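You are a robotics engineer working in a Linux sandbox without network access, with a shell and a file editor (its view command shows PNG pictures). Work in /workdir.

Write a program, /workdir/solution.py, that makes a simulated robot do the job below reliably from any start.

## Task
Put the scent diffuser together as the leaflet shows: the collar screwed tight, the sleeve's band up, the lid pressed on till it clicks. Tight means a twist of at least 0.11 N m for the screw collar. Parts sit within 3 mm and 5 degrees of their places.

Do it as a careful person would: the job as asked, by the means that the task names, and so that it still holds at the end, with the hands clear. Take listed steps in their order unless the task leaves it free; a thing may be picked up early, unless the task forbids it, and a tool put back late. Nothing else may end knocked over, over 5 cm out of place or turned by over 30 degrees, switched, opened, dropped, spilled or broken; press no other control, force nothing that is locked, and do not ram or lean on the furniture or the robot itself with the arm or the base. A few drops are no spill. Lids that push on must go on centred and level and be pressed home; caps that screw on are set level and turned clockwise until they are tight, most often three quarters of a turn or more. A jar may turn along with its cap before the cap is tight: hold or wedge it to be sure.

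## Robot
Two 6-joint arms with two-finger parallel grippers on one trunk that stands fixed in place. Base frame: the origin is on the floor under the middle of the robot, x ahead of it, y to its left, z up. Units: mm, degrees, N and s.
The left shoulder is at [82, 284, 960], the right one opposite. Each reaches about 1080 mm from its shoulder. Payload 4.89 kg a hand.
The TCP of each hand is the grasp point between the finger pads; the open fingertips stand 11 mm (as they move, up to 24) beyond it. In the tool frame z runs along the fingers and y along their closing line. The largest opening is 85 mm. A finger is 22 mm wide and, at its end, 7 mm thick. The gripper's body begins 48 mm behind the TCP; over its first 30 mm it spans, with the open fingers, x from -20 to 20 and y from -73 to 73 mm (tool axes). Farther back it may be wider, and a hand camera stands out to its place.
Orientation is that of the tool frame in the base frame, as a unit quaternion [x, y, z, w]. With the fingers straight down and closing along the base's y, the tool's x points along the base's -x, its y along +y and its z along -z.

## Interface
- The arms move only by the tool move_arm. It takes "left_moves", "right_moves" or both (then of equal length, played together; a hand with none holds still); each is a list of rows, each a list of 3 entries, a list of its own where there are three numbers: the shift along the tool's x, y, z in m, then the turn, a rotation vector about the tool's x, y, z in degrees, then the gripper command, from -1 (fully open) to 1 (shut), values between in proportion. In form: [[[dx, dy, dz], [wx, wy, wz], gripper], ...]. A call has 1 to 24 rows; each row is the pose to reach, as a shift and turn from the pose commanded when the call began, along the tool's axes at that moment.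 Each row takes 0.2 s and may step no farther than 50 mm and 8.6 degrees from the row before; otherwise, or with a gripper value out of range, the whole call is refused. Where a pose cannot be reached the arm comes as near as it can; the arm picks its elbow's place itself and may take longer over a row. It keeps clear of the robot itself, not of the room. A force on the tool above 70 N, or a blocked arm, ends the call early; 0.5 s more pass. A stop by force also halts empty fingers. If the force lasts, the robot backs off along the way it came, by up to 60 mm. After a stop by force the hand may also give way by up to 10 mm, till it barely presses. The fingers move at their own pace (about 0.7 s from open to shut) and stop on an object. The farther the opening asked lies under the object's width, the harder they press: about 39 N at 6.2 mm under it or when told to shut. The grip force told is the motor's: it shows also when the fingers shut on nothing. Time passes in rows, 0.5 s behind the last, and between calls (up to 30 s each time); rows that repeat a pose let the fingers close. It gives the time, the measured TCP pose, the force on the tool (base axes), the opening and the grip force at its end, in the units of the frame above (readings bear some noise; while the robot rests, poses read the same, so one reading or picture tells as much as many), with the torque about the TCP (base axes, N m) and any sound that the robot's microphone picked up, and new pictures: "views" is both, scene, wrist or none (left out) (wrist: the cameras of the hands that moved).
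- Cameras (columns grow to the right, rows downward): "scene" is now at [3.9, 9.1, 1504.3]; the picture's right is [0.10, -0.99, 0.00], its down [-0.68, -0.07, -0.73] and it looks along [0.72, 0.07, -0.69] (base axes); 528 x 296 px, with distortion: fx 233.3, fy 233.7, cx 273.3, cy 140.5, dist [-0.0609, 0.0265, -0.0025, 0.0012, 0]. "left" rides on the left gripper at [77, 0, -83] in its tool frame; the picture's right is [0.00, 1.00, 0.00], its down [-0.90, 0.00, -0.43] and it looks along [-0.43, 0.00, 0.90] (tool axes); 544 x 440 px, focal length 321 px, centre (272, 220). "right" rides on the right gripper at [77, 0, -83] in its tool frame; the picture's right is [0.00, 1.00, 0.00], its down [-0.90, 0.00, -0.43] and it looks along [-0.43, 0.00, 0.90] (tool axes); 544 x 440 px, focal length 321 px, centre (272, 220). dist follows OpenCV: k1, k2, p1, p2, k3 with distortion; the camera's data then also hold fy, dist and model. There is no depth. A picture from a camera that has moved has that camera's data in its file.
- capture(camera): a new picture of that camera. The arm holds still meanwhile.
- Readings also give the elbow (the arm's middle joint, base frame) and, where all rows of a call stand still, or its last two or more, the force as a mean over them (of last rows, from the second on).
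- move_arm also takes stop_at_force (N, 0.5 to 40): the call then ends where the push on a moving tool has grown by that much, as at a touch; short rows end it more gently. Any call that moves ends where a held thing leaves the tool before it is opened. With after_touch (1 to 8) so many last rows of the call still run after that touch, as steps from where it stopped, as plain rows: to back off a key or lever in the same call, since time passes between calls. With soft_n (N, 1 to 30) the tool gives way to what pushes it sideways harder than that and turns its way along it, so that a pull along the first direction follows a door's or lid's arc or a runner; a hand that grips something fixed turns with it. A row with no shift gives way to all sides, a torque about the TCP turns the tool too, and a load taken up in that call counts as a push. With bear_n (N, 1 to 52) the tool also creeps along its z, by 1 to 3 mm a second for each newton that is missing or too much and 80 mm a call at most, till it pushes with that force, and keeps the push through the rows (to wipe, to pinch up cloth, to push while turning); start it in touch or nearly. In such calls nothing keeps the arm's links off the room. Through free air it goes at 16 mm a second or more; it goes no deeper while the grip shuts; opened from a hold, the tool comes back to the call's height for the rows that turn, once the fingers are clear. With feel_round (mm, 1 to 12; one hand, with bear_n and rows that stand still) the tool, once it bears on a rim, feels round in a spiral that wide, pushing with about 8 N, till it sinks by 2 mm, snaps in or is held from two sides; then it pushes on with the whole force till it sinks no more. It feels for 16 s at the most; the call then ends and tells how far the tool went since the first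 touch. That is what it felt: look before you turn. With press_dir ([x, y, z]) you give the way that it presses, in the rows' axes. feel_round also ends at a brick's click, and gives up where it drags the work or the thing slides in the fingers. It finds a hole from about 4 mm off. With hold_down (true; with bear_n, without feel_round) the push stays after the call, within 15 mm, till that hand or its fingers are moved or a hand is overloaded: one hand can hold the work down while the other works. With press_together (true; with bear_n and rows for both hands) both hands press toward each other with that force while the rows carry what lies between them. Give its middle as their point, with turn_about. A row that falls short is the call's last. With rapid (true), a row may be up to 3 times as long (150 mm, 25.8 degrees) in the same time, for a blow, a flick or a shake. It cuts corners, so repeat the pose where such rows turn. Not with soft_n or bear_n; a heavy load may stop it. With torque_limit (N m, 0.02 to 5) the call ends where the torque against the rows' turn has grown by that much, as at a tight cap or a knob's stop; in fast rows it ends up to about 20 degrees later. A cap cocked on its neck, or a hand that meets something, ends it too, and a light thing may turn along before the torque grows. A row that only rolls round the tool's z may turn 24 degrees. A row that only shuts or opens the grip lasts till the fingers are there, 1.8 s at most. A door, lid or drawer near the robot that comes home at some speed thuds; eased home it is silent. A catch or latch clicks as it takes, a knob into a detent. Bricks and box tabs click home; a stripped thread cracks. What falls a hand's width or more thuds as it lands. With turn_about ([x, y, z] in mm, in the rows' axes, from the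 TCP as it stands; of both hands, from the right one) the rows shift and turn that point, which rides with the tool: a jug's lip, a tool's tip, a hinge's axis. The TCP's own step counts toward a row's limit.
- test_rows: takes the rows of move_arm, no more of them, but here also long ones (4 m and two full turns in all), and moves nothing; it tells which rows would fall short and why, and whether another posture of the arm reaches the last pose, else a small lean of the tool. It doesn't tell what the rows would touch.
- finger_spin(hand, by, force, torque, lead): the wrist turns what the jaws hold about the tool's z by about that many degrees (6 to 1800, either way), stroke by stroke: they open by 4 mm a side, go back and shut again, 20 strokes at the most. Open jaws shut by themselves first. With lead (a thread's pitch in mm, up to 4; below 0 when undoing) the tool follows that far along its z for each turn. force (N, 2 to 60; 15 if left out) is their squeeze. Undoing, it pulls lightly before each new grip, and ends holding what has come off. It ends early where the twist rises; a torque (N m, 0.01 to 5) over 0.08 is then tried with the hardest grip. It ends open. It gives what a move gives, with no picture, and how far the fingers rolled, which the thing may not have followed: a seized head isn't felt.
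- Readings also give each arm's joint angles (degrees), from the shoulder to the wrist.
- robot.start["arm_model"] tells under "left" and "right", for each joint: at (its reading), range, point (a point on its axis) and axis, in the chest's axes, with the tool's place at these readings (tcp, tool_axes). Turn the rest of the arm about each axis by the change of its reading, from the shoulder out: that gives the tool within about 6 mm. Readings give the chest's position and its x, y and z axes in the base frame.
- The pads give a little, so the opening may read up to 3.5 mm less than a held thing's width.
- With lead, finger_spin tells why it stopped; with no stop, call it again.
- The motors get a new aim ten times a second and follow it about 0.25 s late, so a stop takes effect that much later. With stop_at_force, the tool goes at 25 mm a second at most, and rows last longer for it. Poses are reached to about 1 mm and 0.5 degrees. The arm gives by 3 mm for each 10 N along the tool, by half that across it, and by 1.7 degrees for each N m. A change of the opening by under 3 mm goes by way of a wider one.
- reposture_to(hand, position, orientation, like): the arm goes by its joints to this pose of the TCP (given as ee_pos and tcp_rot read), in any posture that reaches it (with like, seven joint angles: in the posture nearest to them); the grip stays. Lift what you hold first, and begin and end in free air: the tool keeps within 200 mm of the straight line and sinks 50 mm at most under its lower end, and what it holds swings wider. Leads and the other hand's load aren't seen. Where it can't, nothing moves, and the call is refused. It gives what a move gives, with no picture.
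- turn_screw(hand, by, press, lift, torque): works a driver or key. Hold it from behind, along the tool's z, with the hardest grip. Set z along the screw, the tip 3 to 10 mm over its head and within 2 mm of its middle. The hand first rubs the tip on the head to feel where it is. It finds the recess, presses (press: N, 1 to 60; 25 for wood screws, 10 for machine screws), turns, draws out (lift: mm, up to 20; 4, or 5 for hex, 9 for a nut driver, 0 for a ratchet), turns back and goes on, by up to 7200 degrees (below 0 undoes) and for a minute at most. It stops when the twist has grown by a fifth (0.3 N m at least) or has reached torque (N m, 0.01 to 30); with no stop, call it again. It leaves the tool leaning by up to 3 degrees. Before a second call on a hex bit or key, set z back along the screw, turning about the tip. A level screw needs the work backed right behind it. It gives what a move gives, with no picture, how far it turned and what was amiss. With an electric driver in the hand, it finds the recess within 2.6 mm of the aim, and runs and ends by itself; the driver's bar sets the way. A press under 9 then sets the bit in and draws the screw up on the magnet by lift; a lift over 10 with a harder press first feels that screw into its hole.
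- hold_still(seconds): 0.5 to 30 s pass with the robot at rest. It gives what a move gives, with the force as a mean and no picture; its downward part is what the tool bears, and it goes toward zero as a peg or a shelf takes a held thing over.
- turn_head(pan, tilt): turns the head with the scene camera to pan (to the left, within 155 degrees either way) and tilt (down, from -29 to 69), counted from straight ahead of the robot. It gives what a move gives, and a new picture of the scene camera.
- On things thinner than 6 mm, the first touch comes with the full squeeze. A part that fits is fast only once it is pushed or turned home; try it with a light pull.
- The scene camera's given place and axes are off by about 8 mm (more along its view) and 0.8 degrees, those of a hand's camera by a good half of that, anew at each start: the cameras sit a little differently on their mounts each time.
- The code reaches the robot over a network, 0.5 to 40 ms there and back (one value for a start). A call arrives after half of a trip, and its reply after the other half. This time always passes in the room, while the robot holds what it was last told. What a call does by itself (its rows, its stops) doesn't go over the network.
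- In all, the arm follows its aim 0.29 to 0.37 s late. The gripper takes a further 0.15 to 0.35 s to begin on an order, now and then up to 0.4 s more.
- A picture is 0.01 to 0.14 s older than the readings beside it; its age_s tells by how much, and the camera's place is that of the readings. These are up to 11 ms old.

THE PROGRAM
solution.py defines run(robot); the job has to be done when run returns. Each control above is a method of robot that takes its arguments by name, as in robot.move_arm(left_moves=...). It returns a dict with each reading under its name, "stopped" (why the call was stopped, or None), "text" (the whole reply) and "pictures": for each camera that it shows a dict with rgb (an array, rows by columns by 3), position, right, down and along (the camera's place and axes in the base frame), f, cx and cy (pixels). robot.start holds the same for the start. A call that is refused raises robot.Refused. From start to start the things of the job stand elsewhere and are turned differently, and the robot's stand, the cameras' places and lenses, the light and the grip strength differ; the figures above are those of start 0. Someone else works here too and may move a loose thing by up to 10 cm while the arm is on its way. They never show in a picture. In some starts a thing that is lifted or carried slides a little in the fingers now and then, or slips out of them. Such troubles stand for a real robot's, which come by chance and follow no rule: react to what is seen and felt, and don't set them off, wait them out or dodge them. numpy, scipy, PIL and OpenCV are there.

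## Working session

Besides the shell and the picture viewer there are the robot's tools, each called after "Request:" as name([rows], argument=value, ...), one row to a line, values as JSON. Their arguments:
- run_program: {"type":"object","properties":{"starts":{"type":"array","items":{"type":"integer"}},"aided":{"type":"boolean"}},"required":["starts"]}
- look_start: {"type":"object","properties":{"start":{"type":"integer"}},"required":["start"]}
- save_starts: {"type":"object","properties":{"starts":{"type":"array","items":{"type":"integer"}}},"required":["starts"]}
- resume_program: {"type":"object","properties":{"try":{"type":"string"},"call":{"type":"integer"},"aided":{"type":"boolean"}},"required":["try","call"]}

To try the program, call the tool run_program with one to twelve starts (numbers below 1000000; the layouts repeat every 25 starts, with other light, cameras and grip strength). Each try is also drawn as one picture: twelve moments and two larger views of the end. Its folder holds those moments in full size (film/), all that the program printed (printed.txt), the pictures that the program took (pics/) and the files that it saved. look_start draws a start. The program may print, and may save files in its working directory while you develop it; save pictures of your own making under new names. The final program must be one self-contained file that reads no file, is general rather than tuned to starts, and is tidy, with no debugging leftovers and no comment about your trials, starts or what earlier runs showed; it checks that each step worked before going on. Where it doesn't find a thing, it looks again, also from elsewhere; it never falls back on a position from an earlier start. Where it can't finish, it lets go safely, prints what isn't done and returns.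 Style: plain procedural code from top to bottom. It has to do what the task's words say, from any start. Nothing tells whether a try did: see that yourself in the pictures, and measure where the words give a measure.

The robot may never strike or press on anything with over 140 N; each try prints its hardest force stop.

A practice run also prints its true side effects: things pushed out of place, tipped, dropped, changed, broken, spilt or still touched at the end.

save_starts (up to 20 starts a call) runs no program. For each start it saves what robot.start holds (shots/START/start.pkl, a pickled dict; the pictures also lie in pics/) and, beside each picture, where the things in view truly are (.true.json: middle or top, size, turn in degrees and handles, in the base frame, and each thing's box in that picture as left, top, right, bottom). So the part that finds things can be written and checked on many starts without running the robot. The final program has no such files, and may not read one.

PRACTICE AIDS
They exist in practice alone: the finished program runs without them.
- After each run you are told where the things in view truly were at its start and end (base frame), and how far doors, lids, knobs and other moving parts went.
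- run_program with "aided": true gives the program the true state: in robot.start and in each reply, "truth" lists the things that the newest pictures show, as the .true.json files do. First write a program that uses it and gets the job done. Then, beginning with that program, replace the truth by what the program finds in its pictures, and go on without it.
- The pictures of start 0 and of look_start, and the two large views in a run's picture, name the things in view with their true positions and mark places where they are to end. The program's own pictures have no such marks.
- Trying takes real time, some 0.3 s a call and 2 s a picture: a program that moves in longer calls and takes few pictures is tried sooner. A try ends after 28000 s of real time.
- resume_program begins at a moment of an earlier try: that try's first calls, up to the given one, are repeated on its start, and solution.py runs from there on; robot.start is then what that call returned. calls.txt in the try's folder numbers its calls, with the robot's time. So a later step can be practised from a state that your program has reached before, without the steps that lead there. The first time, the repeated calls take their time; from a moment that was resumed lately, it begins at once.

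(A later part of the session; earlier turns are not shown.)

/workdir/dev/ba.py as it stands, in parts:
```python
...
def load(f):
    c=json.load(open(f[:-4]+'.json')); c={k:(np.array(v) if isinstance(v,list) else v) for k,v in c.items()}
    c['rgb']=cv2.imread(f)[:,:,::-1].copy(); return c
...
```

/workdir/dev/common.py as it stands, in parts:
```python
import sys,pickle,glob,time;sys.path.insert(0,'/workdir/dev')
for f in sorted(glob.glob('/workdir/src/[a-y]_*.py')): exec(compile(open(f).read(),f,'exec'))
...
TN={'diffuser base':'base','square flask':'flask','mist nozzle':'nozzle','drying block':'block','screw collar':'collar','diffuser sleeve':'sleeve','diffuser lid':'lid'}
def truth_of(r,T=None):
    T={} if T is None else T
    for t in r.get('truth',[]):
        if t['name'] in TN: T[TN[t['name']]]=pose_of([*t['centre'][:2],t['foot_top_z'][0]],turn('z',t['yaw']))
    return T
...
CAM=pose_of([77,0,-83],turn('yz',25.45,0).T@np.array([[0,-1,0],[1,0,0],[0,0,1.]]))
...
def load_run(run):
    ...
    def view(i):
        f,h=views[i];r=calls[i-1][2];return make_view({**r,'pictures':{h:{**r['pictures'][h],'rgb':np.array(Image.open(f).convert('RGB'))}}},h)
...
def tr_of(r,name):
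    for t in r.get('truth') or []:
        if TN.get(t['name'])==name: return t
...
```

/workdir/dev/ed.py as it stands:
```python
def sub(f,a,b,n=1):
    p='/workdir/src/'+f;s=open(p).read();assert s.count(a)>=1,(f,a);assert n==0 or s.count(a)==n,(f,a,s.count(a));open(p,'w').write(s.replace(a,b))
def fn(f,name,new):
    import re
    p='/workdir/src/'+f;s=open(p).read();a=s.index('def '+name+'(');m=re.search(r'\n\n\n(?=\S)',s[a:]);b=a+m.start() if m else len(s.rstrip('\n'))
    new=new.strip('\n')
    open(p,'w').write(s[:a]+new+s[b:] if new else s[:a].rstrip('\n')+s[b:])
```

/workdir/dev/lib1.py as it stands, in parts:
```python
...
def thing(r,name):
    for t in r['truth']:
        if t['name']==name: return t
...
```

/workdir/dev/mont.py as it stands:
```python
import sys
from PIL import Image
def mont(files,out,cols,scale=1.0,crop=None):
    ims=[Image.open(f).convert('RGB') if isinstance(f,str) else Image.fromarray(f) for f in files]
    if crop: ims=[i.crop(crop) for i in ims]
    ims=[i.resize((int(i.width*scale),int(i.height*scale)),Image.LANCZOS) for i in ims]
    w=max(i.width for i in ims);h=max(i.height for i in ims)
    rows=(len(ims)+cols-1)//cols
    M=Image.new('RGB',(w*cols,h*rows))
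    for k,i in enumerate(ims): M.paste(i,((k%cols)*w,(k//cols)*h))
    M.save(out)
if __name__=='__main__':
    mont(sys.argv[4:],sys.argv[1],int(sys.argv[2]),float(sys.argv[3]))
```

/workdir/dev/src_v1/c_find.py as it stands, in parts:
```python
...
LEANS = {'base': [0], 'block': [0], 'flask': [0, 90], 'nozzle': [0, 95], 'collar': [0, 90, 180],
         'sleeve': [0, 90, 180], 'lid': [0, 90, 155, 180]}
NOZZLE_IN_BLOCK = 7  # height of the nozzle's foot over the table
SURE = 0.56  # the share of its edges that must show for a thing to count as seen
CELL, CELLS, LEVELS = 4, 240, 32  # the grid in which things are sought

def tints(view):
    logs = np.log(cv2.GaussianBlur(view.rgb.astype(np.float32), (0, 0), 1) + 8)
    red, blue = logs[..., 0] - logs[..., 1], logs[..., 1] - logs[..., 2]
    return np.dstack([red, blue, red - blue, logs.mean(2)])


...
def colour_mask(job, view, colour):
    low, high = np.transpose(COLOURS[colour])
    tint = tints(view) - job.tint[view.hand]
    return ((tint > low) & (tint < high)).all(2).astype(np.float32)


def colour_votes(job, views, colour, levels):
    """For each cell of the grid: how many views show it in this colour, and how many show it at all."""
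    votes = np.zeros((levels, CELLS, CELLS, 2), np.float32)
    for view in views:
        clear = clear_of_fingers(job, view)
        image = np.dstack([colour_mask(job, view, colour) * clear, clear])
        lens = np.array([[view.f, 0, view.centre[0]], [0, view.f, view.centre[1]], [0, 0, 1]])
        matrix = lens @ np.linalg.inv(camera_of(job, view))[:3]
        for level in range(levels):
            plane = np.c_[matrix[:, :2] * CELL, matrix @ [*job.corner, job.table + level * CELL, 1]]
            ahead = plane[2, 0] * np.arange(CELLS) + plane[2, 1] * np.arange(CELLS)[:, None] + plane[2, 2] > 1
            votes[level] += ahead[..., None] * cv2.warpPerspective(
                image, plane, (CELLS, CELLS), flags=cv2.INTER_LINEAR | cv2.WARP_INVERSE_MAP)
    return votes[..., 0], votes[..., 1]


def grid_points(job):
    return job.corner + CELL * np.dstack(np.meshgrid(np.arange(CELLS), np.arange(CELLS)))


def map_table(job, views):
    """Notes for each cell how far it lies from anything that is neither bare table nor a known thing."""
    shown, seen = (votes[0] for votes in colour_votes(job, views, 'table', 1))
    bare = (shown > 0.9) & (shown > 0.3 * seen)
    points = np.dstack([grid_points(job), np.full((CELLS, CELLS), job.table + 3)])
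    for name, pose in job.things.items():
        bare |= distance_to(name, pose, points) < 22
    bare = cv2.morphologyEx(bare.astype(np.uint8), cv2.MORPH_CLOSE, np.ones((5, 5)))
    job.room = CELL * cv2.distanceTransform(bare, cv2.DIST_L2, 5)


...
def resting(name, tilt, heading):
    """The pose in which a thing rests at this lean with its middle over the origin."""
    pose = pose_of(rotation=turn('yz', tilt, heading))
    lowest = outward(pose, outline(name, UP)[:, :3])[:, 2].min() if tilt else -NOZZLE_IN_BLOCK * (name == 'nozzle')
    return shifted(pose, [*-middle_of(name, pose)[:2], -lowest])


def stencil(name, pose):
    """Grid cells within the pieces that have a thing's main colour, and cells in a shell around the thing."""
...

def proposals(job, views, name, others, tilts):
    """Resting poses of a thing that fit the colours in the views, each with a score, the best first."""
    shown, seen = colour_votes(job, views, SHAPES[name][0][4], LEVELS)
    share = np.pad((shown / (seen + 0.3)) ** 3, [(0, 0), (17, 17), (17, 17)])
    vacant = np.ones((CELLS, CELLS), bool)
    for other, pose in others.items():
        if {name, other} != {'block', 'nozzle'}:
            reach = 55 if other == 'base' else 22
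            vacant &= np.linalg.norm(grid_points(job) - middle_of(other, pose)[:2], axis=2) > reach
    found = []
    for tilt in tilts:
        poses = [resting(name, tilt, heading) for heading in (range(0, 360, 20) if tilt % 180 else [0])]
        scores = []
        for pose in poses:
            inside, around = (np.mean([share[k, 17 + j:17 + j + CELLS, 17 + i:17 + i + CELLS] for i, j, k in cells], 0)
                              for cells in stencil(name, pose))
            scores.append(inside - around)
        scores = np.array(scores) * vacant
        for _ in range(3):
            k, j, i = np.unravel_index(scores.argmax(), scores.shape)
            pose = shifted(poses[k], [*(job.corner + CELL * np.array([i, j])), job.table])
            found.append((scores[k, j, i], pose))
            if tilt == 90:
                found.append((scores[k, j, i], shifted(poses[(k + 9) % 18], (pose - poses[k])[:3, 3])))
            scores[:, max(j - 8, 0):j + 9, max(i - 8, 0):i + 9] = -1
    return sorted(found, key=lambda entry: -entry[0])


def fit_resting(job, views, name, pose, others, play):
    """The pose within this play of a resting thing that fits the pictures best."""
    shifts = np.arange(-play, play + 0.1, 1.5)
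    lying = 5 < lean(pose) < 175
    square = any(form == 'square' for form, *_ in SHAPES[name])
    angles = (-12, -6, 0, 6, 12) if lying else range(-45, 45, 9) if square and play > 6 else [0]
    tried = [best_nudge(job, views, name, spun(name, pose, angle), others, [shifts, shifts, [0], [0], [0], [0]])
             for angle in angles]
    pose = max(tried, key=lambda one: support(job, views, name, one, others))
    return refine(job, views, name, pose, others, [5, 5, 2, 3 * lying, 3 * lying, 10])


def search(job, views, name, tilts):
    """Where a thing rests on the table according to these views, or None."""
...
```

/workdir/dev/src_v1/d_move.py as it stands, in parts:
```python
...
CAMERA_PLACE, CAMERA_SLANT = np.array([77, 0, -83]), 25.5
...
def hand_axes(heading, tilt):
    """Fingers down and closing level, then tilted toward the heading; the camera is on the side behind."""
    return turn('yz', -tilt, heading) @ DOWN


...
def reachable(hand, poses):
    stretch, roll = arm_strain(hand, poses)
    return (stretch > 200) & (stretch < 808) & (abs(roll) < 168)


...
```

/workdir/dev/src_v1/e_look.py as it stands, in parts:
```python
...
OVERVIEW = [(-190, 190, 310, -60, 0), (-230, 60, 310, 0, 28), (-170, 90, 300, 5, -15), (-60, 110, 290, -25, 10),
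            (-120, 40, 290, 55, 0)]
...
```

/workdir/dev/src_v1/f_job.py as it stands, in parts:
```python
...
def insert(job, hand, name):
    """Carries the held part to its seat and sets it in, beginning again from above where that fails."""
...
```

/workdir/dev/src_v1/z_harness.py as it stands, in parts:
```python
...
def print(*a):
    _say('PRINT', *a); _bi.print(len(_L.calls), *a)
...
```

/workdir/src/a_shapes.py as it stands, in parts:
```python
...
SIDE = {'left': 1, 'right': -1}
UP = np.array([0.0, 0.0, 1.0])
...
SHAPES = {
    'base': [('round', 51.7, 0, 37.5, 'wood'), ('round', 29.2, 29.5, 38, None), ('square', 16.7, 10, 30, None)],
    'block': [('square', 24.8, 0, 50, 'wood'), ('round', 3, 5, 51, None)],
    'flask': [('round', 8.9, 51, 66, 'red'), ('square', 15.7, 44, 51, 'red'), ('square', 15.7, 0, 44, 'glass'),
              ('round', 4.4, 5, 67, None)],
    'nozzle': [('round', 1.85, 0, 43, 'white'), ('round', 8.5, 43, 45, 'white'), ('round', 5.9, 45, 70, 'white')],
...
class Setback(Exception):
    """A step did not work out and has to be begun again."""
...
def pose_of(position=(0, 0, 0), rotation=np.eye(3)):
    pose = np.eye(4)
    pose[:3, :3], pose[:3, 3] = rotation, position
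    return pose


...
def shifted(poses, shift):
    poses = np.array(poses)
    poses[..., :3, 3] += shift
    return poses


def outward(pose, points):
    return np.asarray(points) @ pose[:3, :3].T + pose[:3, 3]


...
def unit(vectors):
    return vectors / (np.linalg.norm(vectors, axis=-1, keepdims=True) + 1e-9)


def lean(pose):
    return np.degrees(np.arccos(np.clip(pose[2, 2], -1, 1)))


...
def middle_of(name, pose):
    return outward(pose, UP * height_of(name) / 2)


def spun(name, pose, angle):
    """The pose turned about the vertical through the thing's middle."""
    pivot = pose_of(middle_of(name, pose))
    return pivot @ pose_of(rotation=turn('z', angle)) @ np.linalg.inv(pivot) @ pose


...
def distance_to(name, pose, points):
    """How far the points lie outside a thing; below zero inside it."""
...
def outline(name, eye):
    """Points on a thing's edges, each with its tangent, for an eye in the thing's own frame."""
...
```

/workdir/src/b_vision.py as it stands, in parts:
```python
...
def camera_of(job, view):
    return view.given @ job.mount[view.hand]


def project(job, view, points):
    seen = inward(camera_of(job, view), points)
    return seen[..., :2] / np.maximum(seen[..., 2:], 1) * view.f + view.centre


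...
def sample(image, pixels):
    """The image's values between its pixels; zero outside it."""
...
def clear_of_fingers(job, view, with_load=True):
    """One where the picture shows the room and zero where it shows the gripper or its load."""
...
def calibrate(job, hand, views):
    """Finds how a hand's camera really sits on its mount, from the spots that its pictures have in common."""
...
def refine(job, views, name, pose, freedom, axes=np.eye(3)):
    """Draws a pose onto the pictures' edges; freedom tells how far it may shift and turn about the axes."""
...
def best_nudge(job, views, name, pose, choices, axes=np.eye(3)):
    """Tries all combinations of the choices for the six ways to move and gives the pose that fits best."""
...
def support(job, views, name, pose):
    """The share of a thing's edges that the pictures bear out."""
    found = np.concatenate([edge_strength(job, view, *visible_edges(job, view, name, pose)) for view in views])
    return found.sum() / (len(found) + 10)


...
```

```bash
cd /workdir && cat > dev/e1.py <<'E'
exec(open('dev/common.py').read())
def from_above(job, view, image, height):
    lens = np.array([[view.f, 0, view.centre[0]], [0, view.f, view.centre[1]], [0, 0, 1]])
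    matrix = lens @ np.linalg.inv(camera_of(job, view))[:3]
    plane = np.c_[matrix[:, :2] * CELL, matrix @ [*job.corner, height, 1]]
    ahead = plane[2, 0] * np.arange(CELLS) + plane[2, 1] * np.arange(CELLS)[:, None] + plane[2, 2] > 1
    return ahead[..., None] * cv2.warpPerspective(image, plane, (CELLS, CELLS), flags=cv2.INTER_LINEAR | cv2.WARP_INVERSE_MAP).reshape(CELLS,CELLS,-1)
for run in sorted(glob.glob('runs/01[45]_start*')):
    R=load_run(run[5:]); ids=[i for i in sorted(R.views)][:10]; V=[R.view(i) for i in ids]
    job=R.job(50); out=[]
    for vs in (V[:5],V[5:]):
        G=[np.clip(cv2.GaussianBlur(v.tone.mean(2),(0,0),1.2)-cv2.GaussianBlur(v.tone.mean(2),(0,0),4),-.02,.02)*cv2.erode(colour_mask(job,v,'table')*clear_of_fingers(job,v),np.ones((3,3))) for v in vs]
        H=np.arange(600,880,2);sc=[]
        for z in H:
            W=np.array([from_above(job,v,g,z) for v,g in zip(vs,G)]); sc.append((W.sum(0)**2).sum()/(W**2).sum()-1)
        sc=np.array(sc);k=sc.argmax();out.append((int(H[k]),round(float(sc[k]),2),round(float(sc[abs(H-H[k])>20].max()),2)))
    print(run,out)
E
python3 dev/e1.py
```

```text
runs/014_start0 [(740, 2.31, 0.39), (718, 0.4, 0.34)]
runs/014_start2 [(740, 2.28, 0.37), (740, 2.16, 0.3)]
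runs/014_start6 [(740, 2.44, 0.32), (740, 2.41, 0.19)]
runs/015_start26 [(740, 1.99, 0.55), (740, 2.17, 0.73)]
runs/015_start27 [(740, 2.4, 0.41), (740, 2.21, 0.25)]
runs/015_start28 [(740, 2.08, 0.3), (740, 2.14, 0.2)]
runs/015_start29 [(740, 2.16, 0.47), (740, 2.15, 0.52)]
runs/015_start30 [(740, 2.09, 0.41), (740, 2.15, 0.25)]
runs/015_start32 [(740, 2.34, 0.34), (740, 2.14, 0.26)]
runs/015_start33 [(740, 2.34, 0.41), (740, 2.28, 0.24)]
runs/015_start34 [(740, 2.16, 0.33), (740, 2.31, 0.18)]
```

```bash
cd /workdir && cat > dev/e4.py <<'E'
import sys,re; sys.path.insert(0,'/workdir/dev')
from ed import *
F='c_find.py'
sub(F,"CELL, CELLS, LEVELS = 4, 240, 32","CELL, CELLS, LEVELS = 4, 240, 40")
fn(F,'colour_votes','''def from_above(job, view, image, height):
    """An image laid onto the grid as if all that it shows lay at this height."""
    lens = np.array([[view.f, 0, view.centre[0]], [0, view.f, view.centre[1]], [0, 0, 1]])
    matrix = lens @ np.linalg.inv(camera_of(job, view))[:3]
    plane = np.c_[matrix[:, :2] * CELL, matrix @ [*job.corner, height, 1]]
    ahead = plane[2, 0] * np.arange(CELLS) + plane[2, 1] * np.arange(CELLS)[:, None] + plane[2, 2] > 1
    laid = cv2.warpPerspective(image, plane, (CELLS, CELLS), flags=cv2.INTER_LINEAR | cv2.WARP_INVERSE_MAP)
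    return ahead[..., None] * np.atleast_3d(laid)


def table_height(job, views):
    """The height at which the grain of the table lies alike in all views."""
    grains = []
    for view in views:
        grain = cv2.GaussianBlur(view.tone.mean(2), (0, 0), 1.2) - cv2.GaussianBlur(view.tone.mean(2), (0, 0), 4)
        bare = cv2.erode(colour_mask(job, view, 'table') * clear_of_fingers(job, view), np.ones((3, 3)))
        grains.append(np.clip(grain, -0.02, 0.02) * bare)
    heights, likeness = job.table + np.arange(-130, 130, 2), []
    for height in heights:
        laid = np.array([from_above(job, view, grain, height) for view, grain in zip(views, grains)])
        likeness.append((laid.sum(0) ** 2).sum() / ((laid ** 2).sum() + 1e-9))
    if max(likeness) < 1.9:
        raise Setback('the pictures of the table do not agree')
    return heights[np.argmax(likeness)]


def colour_votes(job, views, colour, levels):
    """For each cell of the grid: how many views show it in this colour, and how many show it at all."""
    votes = np.zeros((levels, CELLS, CELLS, 2), np.float32)
    for view in views:
        clear = clear_of_fingers(job, view)
        image = np.dstack([colour_mask(job, view, colour) * clear, clear])
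        for level in range(levels):
            votes[level] += from_above(job, view, image, job.table + level * CELL)
    return votes[..., 0], votes[..., 1]


def bare_table(job, views):
    shown, seen = (votes[0] for votes in colour_votes(job, views, 'table', 1))
    return (shown > 0.9) & (shown > 0.3 * seen)
''')
sub(F,'''    shown, seen = (votes[0] for votes in colour_votes(job, views, 'table', 1))
    bare = (shown > 0.9) & (shown > 0.3 * seen)
    points''','''    bare = bare_table(job, views)
    points''')
fn(F,'stencil','''def stencil(name):
    """Points within the pieces that have a thing's main colour, and points in a shell around the thing."""
    points = np.random.default_rng(0).uniform([-64, -64, -12], [64, 64, 108], (200000, 3))
    x, y, z = points.T
    inside, gap = False, np.inf
    for form, half, bottom, top, colour in SHAPES[name]:
        if colour and half > 3:
            beyond = np.maximum(np.hypot(x, y) - half, np.maximum(bottom - z, z - top))
            inside |= (beyond < -1) & (colour == SHAPES[name][0][4])
            gap = np.minimum(gap, beyond - 0.2 * half * (form == 'square'))
    return points[inside][:100], points[(gap > 5) & (gap < 11)][:180]


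def colour_share(job, views, name):
    """For each cell of the grid: from zero to one, how well the views agree that it has a thing's main colour."""
    shown, seen = colour_votes(job, views, SHAPES[name][0][4], LEVELS)
    return (shown / (seen + 0.3)) ** 3
''')
fn(F,'proposals','''def resting_poses(job, views, name):
    """Poses of a thing at rest on the table that fit the colours in the views, each with a score."""
    share = np.pad(colour_share(job, views, name), [(0, 0), (20, 20), (20, 20)])
    off_table = CELL * cv2.distanceTransform((~bare_table(job, views)).astype(np.uint8), cv2.DIST_L2, 5)
    vacant = off_table < 70
    for other, pose in job.things.items():
        if {name, other} != {'block', 'nozzle'}:
            reach = 55 if other == 'base' else 22
            vacant &= np.linalg.norm(grid_points(job) - middle_of(other, pose)[:2], axis=2) > reach
    found, points = [], stencil(name)
    for tilt in LEANS[name]:
        poses = [resting(name, tilt, heading) for heading in (range(0, 360, 20) if tilt % 180 else [0])]
        scores = []
        for pose in poses:
            cells = [np.rint(outward(pose, group) / CELL).astype(int) + [20, 20, 0] for group in points]
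            inside, around = (np.mean([share[k, j:j + CELLS, i:i + CELLS] for i, j, k in group if k >= 0], 0)
                              for group in cells)
            scores.append((inside - around) * vacant)
        scores = np.array(scores)
        for _ in range(3):
            k, j, i = np.unravel_index(scores.argmax(), scores.shape)
            place = [*(job.corner + CELL * np.array([i, j])), job.table]
            ways = (k, (k + 9) % 18) if tilt == 90 else (k,)
            found += [(scores[k, j, i], shifted(poses[way], place)) for way in ways]
            scores[:, max(j - 8, 0):j + 9, max(i - 8, 0):i + 9] = -1
    return sorted((entry for entry in found if entry[0] > 0.12), key=lambda entry: -entry[0])[:10]
''')
fn(F,'fit_resting','''def fit_nearby(job, views, name, pose, play):
    """The pose within this play of a thing at rest that fits the pictures best."""
    shifts = np.arange(-play, play + 0.1, 1.5)
    lying = 5 < lean(pose) < 175
    square = any(form == 'square' for form, *_ in SHAPES[name])
    angles = (-12, -6, 0, 6, 12) if lying else range(-45, 45, 9) if square and play > 6 else [0]
    tried = [best_nudge(job, views, name, spun(name, pose, angle), [shifts, shifts, [0], [0], [0], [0]])
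             for angle in angles]
    pose = max(tried, key=lambda one: support(job, views, name, one))
    return refine(job, views, name, pose, [5, 5, 0 if name == 'base' else 2, 3 * lying, 3 * lying, 10])


def plausible(job, name, pose):
    """Tells whether a pose keeps out of the other things and has not been ruled out by a close look."""
    points = outward(pose, outline(name, UP)[:, :3])
    depth = min((distance_to(other, where, points).min() for other, where in job.things.items() if other != name),
                default=0)
    return depth > -5 and not any(
        other == name and np.linalg.norm((where - pose)[:3, 3]) < 12 and where[:3, 2] @ pose[:3, 2] > 0.9
        for other, where in job.ruled_out)
''')
fn(F,'search','''def search(job, views, name):
    """Where a thing is according to these views, or None."""
    candidates = resting_poses(job, views, name)
    if name == 'nozzle' and 'block' in job.things:
        candidates.append((0.3, shifted(job.things['block'], UP * NOZZLE_IN_BLOCK)))
    best, best_merit = None, 0
    for score, pose in candidates:
        pose = fit_nearby(job, views, name, pose, 9)
        share = support(job, views, name, pose)
        if share > SURE - 0.04 and share + score / 3 > best_merit and plausible(job, name, pose):
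            best, best_merit = pose, share + score / 3
    return best
''')
E
python3 dev/e4.py && cat > dev/e9.py <<'E'
exec(open('dev/common.py').read())
def work(run):
    R=load_run(run[5:]); ids=[i for i in sorted(R.views)][:10]; V=[R.view(i) for i in ids]
    job=R.job(50); job.things={};job.mounted={};job.held=None;job.ruled_out=[];job.mount_weight={};job.table=740
    T={}
    for c in R.calls[:22]:
        for t in c[2].get('truth') or []:
            if t['name'] in TN: T[TN[t['name']]]=t
    for h in SIDE: calibrate(job,h,[v for v in V if v.hand==h])
    out=[];t0=time.time()
    for name in ('base', 'block', 'sleeve', 'flask', 'collar', 'lid', 'nozzle'):
        p=search(job,V,name)
        if p is None: out.append(name[:2]+' NONE');continue
        job.things[name]=p;e=np.linalg.norm(middle_of(name,p)-T[name]['centre'])
        out.append('%s %.1f%s %.2f'%(name[:2],e,' LEAN%.0f'%lean(p) if lean(p)>5 else '',support(job,V,name,p)))
    return run[5:]+' '+' | '.join(out)+' %.0fs'%(time.time()-t0)
from multiprocessing import Pool
cv2.setNumThreads(1)
with Pool(2) as P:
    for l in P.imap(work,sorted(sum((glob.glob('runs/'+a+'*') for a in sys.argv[1:]),[]))): print(l)
E
OMP_NUM_THREADS=1 python3 dev/e9.py 014 015
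```

```text
014_start0 ba 1.2 0.80 | bl 1.5 0.76 | sl 1.8 0.85 | fl 1.1 0.84 | co 1.8 0.91 | li 1.4 0.78 | no 1.5 0.77 37s
014_start2 ba 1.0 0.81 | bl 0.9 0.71 | sl 2.1 0.85 | fl 1.0 0.80 | co 2.0 0.93 | li 1.3 0.78 | no 1.7 0.80 39s
014_start6 ba 1.8 0.77 | bl 1.3 0.62 | sl NONE | fl 1.3 0.77 | co 2.0 0.89 | li 2.1 0.75 | no 1.5 0.77 32s
015_start26 ba 1.8 0.80 | bl 1.8 0.71 | sl 6.6 0.79 | fl 0.8 0.80 | co 2.0 0.87 | li NONE | no 2.6 0.78 29s
015_start27 ba 0.7 0.78 | bl 2.8 0.60 | sl 1.1 0.88 | fl 1.5 0.80 | co 0.3 0.92 | li 0.7 0.73 | no 2.3 0.75 37s
015_start28 ba 1.6 0.79 | bl 1.0 0.65 | sl 1.1 0.92 | fl 1.4 0.81 | co 2.0 0.91 | li 2.2 0.72 | no 1.8 0.82 37s
015_start29 ba 1.5 0.77 | bl 1.9 0.61 | sl 0.5 0.86 | fl 1.8 0.77 | co 1.4 0.90 | li 1.2 0.70 | no 1.5 0.76 33s
015_start30 ba 2.3 0.80 | bl 3.2 0.73 | sl 2.6 0.83 | fl 1.6 0.82 | co 2.9 0.91 | li 2.9 0.73 | no 2.4 0.72 31s
015_start32 ba 1.3 0.78 | bl 1.0 0.75 | sl 0.9 0.87 | fl 0.6 0.83 | co 0.5 0.86 | li 1.0 0.72 | no 0.8 0.73 31s
015_start33 ba 1.2 0.77 | bl 1.5 0.63 | sl 1.6 0.83 | fl 0.8 0.78 | co 1.5 0.92 | li 1.4 0.72 | no 1.4 0.72 33s
015_start34 ba 1.1 0.80 | bl 1.1 0.68 | sl 0.7 0.88 | fl 1.2 0.82 | co 1.4 0.79 | li 0.7 0.74 | no 1.4 0.83 35s
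```

```bash
cd /workdir && cat > dev/e10.py <<'E'
exec(open('dev/common.py').read())
ims=[]
for run,name in (('014_start6','sleeve'),('015_start26','lid'),('015_start26','sleeve')):
    R=load_run(run); ids=[i for i in sorted(R.views)][:10]; V=[R.view(i) for i in ids]
    job=R.job(50); job.things={};job.mounted={};job.held=None;job.ruled_out=[];job.mount_weight={};job.table=740
    T={}
    for c in R.calls[:22]: truth_of(c[2],T)
    for h in SIDE: calibrate(job,h,[v for v in V if v.hand==h])
    job.things={k:v for k,v in T.items() if k!=name}
    print(run,name,T[name][:3,3],'true support %.2f'%support(job,V,name,fit_nearby(job,V,name,T[name],3)),[tr_of(R.calls[i-1][2],name) and tr_of(R.calls[i-1][2],name)['centre'] for i in ids[::3]])
    for s,p in resting_poses(job,V,name)[:5]: 
        q=fit_nearby(job,V,name,p,9);print('   %.2f'%s,(middle_of(name,p)-middle_of(name,T[name])).round(),round(lean(p)),(middle_of(name,q)-middle_of(name,T[name])).round(),'%.2f'%support(job,V,name,q))
    for v in V[::2]:
        c=project(job,v,middle_of(name,T[name]));o=(c-70).astype(int);m=colour_mask(job,v,SHAPES[name][0][4])
        im=v.rgb.copy();e=cv2.morphologyEx(m,cv2.MORPH_GRADIENT,np.ones((2,2)))>0;im[e]=(0,255,0)
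        ims.append(np.array(Image.fromarray(im).crop((*o,*(o+140))).resize((280,280)))[::-1,::-1].copy())
mont(ims,'dev/o.png',5)
E
python3 dev/e10.py
```

```text
014_start6 sleeve [877. -72. 740.] true support 0.87 [[877.0, -72.0, 787.0], [877.0, -72.0, 787.0], [877.0, -72.0, 787.0], [877.0, -72.0, 787.0]]
   0.42 [   8. -131.  -20.] 90 [  19. -123.  -22.] 0.26
   0.42 [   8. -131.  -20.] 90 [  19. -124.  -22.] 0.26
   0.38 [ 384. -203.    0.] 0 [ 374. -215.    0.] 0.26
   0.37 [  24. -143.    0.] 0 [  33. -139.    0.] 0.33
   0.35 [296. 125. -20.] 90 [304. 116. -19.] 0.40
015_start26 lid [ 784. -155.  740.] true support 0.58 [[784.0, -155.0, 754.0], [784.0, -155.0, 754.0], [784.0, -155.0, 754.0], [784.0, -155.0, 754.0]]
   0.58 [ 1. -2.  2.] 155 [ -7. -13.   1.] 0.42
   0.55 [197. 186.   2.] 155 [190. 190.   0.] 0.48
   0.55 [ 85. 238.  13.] 90 [ 91. 229.  12.] 0.46
   0.55 [ 85. 238.  13.] 90 [ 83. 228.  12.] 0.44
   0.49 [ 57. 198.  13.] 90 [ 63. 197.  12.] 0.28
015_start26 sleeve [ 934. -185.  740.] true support 0.78 [[934.0, -185.0, 787.0], [934.0, -185.0, 787.0], [934.0, -185.0, 787.0], [934.0, -185.0, 787.0]]
   0.44 [  3.  -4. -20.] 90 [ 11.  -9. -18.] 0.45
   0.44 [  3.  -4. -20.] 90 [ 10.  -8. -18.] 0.36
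   0.41 [ 27. 460. -20.] 90 [ 41. 454. -22.] 0.27
   0.41 [ 27. 460. -20.] 90 [ 20. 452. -21.] 0.30
   0.41 [ 15. 168. -20.] 90 [  2. 162. -17.] 0.29
```

View /workdir/dev/o.png

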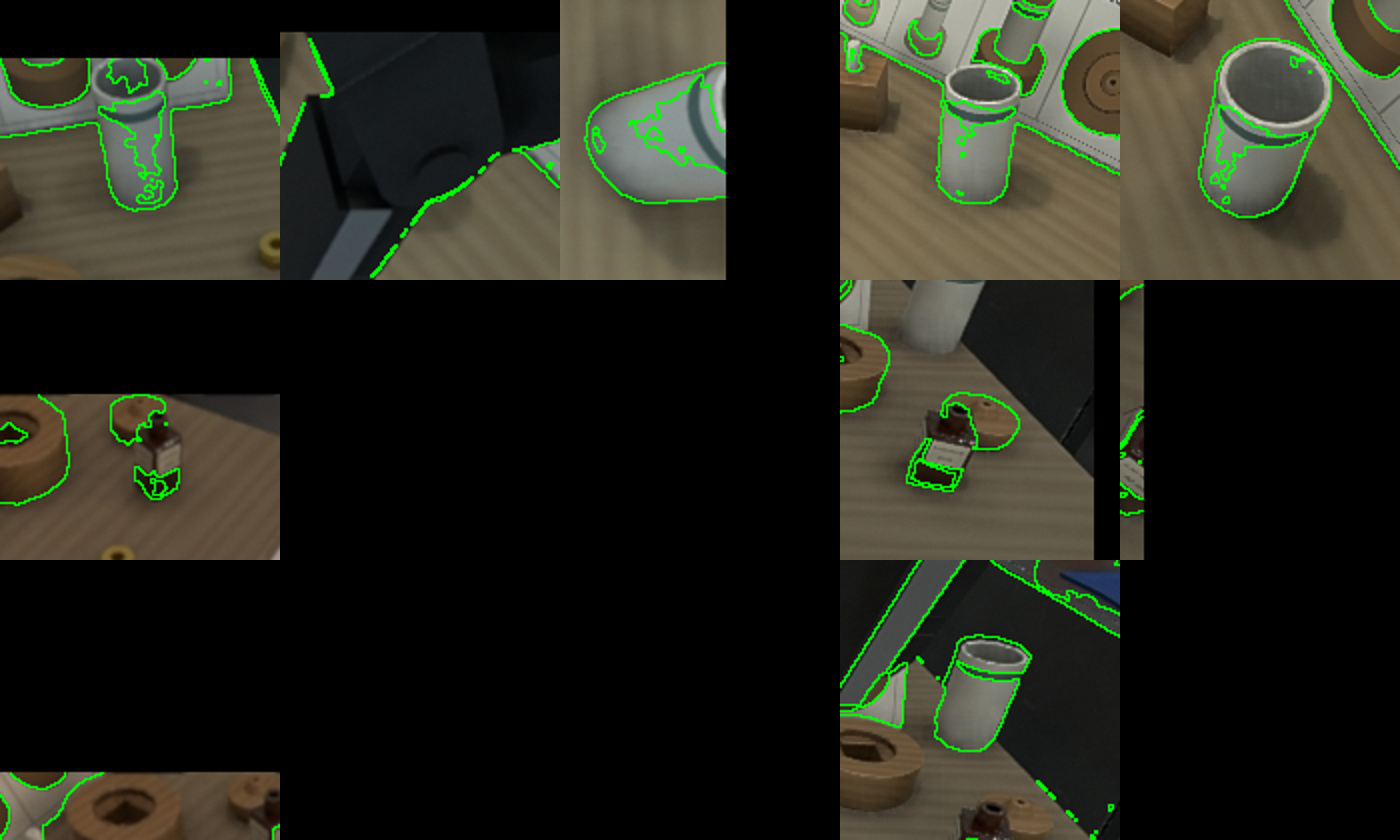

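```bash
cd /workdir && cat > dev/e11.py <<'E'
exec(open('dev/common.py').read())
for s in range(25):
    st=pickle.load(open(f'shots/{s}/start.pkl','rb'));head=st['pictures']['scene']
    spot=head['position']+np.multiply(head['along'],(740-head['position'][2])/head['along'][2])
    T={}
    for f in glob.glob(f'shots/{s}/pics/*.true.json'):
        d=json.load(open(f));truth_of({'truth':d if isinstance(d,list) else d.get('things',d.get('truth'))},T)
    P=np.array([p[:2,3] for p in T.values()]);print(s,spot[:2].round(),(P.min(0)-spot[:2]).round(),(P.max(0)-spot[:2]).round(),end=' | ' if s%3<2 else '\n')
print()
acc={}
for run in sorted(glob.glob('runs/01[45]_start*')):
    R=load_run(run[5:]); ids=[i for i in sorted(R.views)][:10]; job=R.job(50);job.mounted={};job.held=None
    if run.endswith('start0'): continue
    T={}
    for c in R.calls[:22]: truth_of(c[2],T)
    job.things=T
    for i in ids:
        v=R.view(i);tt=tints(v)-job.tint[v.hand];eye=camera_of(job,v)[:3,3]
        for name in ('sleeve','nozzle','lid','collar','flask'):
            pts=outward(T[name],stencil(name)[0][:60]);px=project(job,v,pts);ok=sample(clear_of_fingers(job,v),px)>.99
            sight=pts[:,None]+unit(eye-pts)[:,None]*np.arange(2,200,3.)[:,None]
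            for o in T:
                if o!=name: ok&=distance_to(o,T[o],sight).min(1)>2
            if ok.sum()>20: acc.setdefault(name,[]).append(np.c_[sample(tt,px[ok]),sample(colour_mask(job,v,SHAPES[name][0][4]),px[ok])])
for n,L in acc.items():
    A=np.vstack(L);print(n,len(L),'hit',np.percentile([l[:,4].mean() for l in L],[5,25,50]),[np.percentile(A[:,k],[3,15,50,85,97]).round(2).tolist() for k in range(4)])
E
python3 dev/e11.py
```

```text
0 [811.  91.] [-101. -194.] [74. 90.] | 1 [843. -63.] [-139. -122.] [91. 82.] | 2 [804. -39.] [-187. -117.] [126. 107.]
3 [830. 110.] [ -77. -218.] [109.  83.] | 4 [800.  77.] [ -88. -149.] [174.   6.] | 5 [809. -77.] [-155. -106.] [103. 134.]
6 [801.  57.] [-141. -129.] [174. 129.] | 7 [784. -17.] [-173. -122.] [116. 152.] | 8 [ 744. -102.] [-175. -110.] [178. 174.]
9 [806. -22.] [-134. -243.] [41. 92.] | 10 [ 662. -132.] [-98. -35.] [155. 198.] | 11 [807.   4.] [-176. -186.] [107. 132.]
12 [662.   8.] [-128. -194.] [205. -25.] | 13 [689. -67.] [-126.  -99.] [139. 182.] | 14 [800. -11.] [-139. -153.] [154.  50.]
15 [808. -13.] [ -88. -143.] [174. 126.] | 16 [738. -87.] [-170.  -90.] [104. 147.] | 17 [ 794. -118.] [-39. -13.] [177. 208.]
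18 [877.  67.] [-160. -219.] [135. 152.] | 19 [767.  -4.] [-117. -219.] [120. 138.] | 20 [ 831. -100.] [-120. -149.] [ 80. 211.]
21 [802. -58.] [-122. -105.] [116. 152.] | 22 [ 843. -113.] [-121. -154.] [115. 177.] | 23 [ 712. -195.] [-131.  -63.] [103. 143.]
24 [734. -11.] [-144. -136.] [181. 120.] | 
sleeve 85 hit [0.57 0.86 0.91] [[-0.21, -0.12, -0.08, -0.06, -0.04], [-0.2, -0.15, -0.11, -0.08, -0.04], [-0.09, -0.01, 0.03, 0.05, 0.07], [-0.85, -0.43, -0.03, 0.29, 0.41]]
nozzle 71 hit [0.53 0.89 0.96] [[-0.12, -0.1, -0.08, -0.05, -0.03], [-0.2, -0.16, -0.12, -0.1, -0.07], [0.02, 0.03, 0.05, 0.06, 0.09], [-0.16, 0.0, 0.25, 0.46, 0.57]]
lid 89 hit [0.88 0.98 1.  ] [[0.07, 0.09, 0.11, 0.13, 0.15], [0.03, 0.07, 0.12, 0.17, 0.21], [-0.07, -0.04, -0.01, 0.02, 0.05], [-0.58, -0.27, -0.06, 0.07, 0.15]]
collar 93 hit [0.86 0.93 0.99] [[-0.02, 0.03, 0.06, 0.11, 0.19], [0.21, 0.33, 0.39, 0.52, 0.78], [-0.62, -0.41, -0.34, -0.3, -0.19], [-1.21, -0.63, -0.01, 0.4, 0.66]]
flask 88 hit [0.56 0.96 0.98] [[-0.03, 0.09, 0.23, 0.45, 0.6], [-0.19, -0.14, -0.03, 0.13, 0.24], [0.1, 0.16, 0.25, 0.37, 0.52], [-2.11, -1.64, -1.05, -0.66, -0.17]]
```

```bash
cd /workdir && cat > dev/e12.py <<'E'
exec(open('dev/common.py').read())
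def aimed(point,heading,tilt,distance):
    axes=hand_axes(heading,tilt);return pose_of(point-distance*hand_axes(heading,tilt+CAMERA_SLANT)[:,2]-axes@CAMERA_PLACE,axes)
job=SimpleNamespace(mount={h:np.eye(4) for h in SIDE})
def cover(poses,pts,hand):
    out=[]
    for T in poses:
        v=SimpleNamespace(hand=hand,given=T@CAM,f=321,centre=np.array([272,220]),rgb=np.zeros((440,544,3)),tool=T,gap=85,load=None)
        out.append(sample(clear_of_fingers(job,v),project(job,v,pts))>.99)
    return np.sum(out,0)
def old(hand,spot):
    for ahead,out,up,heading,tilt in OVERVIEW:
        pose=pose_of([spot[0]+ahead,np.clip(spot[1]+out*SIDE[hand],-320,320),740+up],hand_axes(heading*SIDE[hand],tilt))
        while not reachable(hand,pose) and pose[0,3]>350: pose=shifted(pose,[-15,0,0])
        yield pose
def new(L):
    def f(hand,spot):
        for heading,tilt,d in L:
            pose=aimed(spot,heading*SIDE[hand],tilt,d);pose[1,3]=np.clip(pose[1,3],-320,320)
            while not reachable(hand,pose) and pose[0,3]>350: pose=shifted(pose,[-15,0,0])
            yield pose
    return f
LAY=[]
for s in range(25):
    st=pickle.load(open(f'shots/{s}/start.pkl','rb'));head=st['pictures']['scene']
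    spot=head['position']+np.multiply(head['along'],(740-head['position'][2])/head['along'][2]);T={}
    for f in glob.glob(f'shots/{s}/pics/*.true.json'):
        d=json.load(open(f));truth_of({'truth':d if isinstance(d,list) else d.get('things',d.get('truth'))},T)
    LAY.append((spot,np.array([middle_of(n,p) for n,p in T.items()])))
for label,f in [('old',old)]+[(L,new(L)) for L in ([(-70,0,480),(-35,22,500),(-10,-12,480),(15,22,500),(50,0,480)],[(-70,0,520),(-35,22,560),(-10,-12,500),(15,22,560),(50,0,520)],[(-75,5,520),(-40,25,560),(-20,-10,490),(5,25,560),(20,-10,490),(50,5,520)])]:
    C=np.concatenate([np.c_[cover(list(f('left',sp)),P,'left'),cover(list(f('right',sp)),P,'right')] for sp,P in LAY])
    Z=np.array([p[:3,3] for sp,P in LAY for h in SIDE for p in f(h,sp)]);ok=np.mean([reachable(h,p) for sp,P in LAY for h in SIDE for p in f(h,sp)])
    print(label,'per hand',np.bincount(C.ravel()),'both',np.bincount(C.sum(1)),Z.min(0),Z.max(0),ok)
E
python3 dev/e12.py
```

```text
old per hand [  0   0   7  25  78 196] both [ 0  0  0  0  0  1  8 12 12 52 68] [ 431.69 -320.   1030.  ] [ 816.92  300.35 1050.  ] 1.0
[(-70, 0, 480), (-35, 22, 500), (-10, -12, 480), (15, 22, 500), (50, 0, 480)] per hand [  0   0   0   0  30 276] both [  0   0   0   0   0   0   0   0   5  20 128] [ 404.61 -320.   1029.68] [ 832.57  263.01 1109.54] 1.0
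[(-70, 0, 520), (-35, 22, 560), (-10, -12, 500), (15, 22, 560), (50, 0, 520)] per hand [  0   0   0   0  27 279] both [  0   0   0   0   0   0   0   0   5  17 131] [ 361.88 -320.   1070.22] [ 826.68  288.38 1128.99] 1.0
[(-75, 5, 520), (-40, 25, 560), (-20, -10, 490), (5, 25, 560), (20, -10, 490), (50, 5, 520)] per hand [  0   0   0   0   0  27 279] both [  0   0   0   0   0   0   0   0   0   0   6  15 132] [ 335.69 -320.   1053.52] [ 830.33  320.   1117.07] 1.0
```

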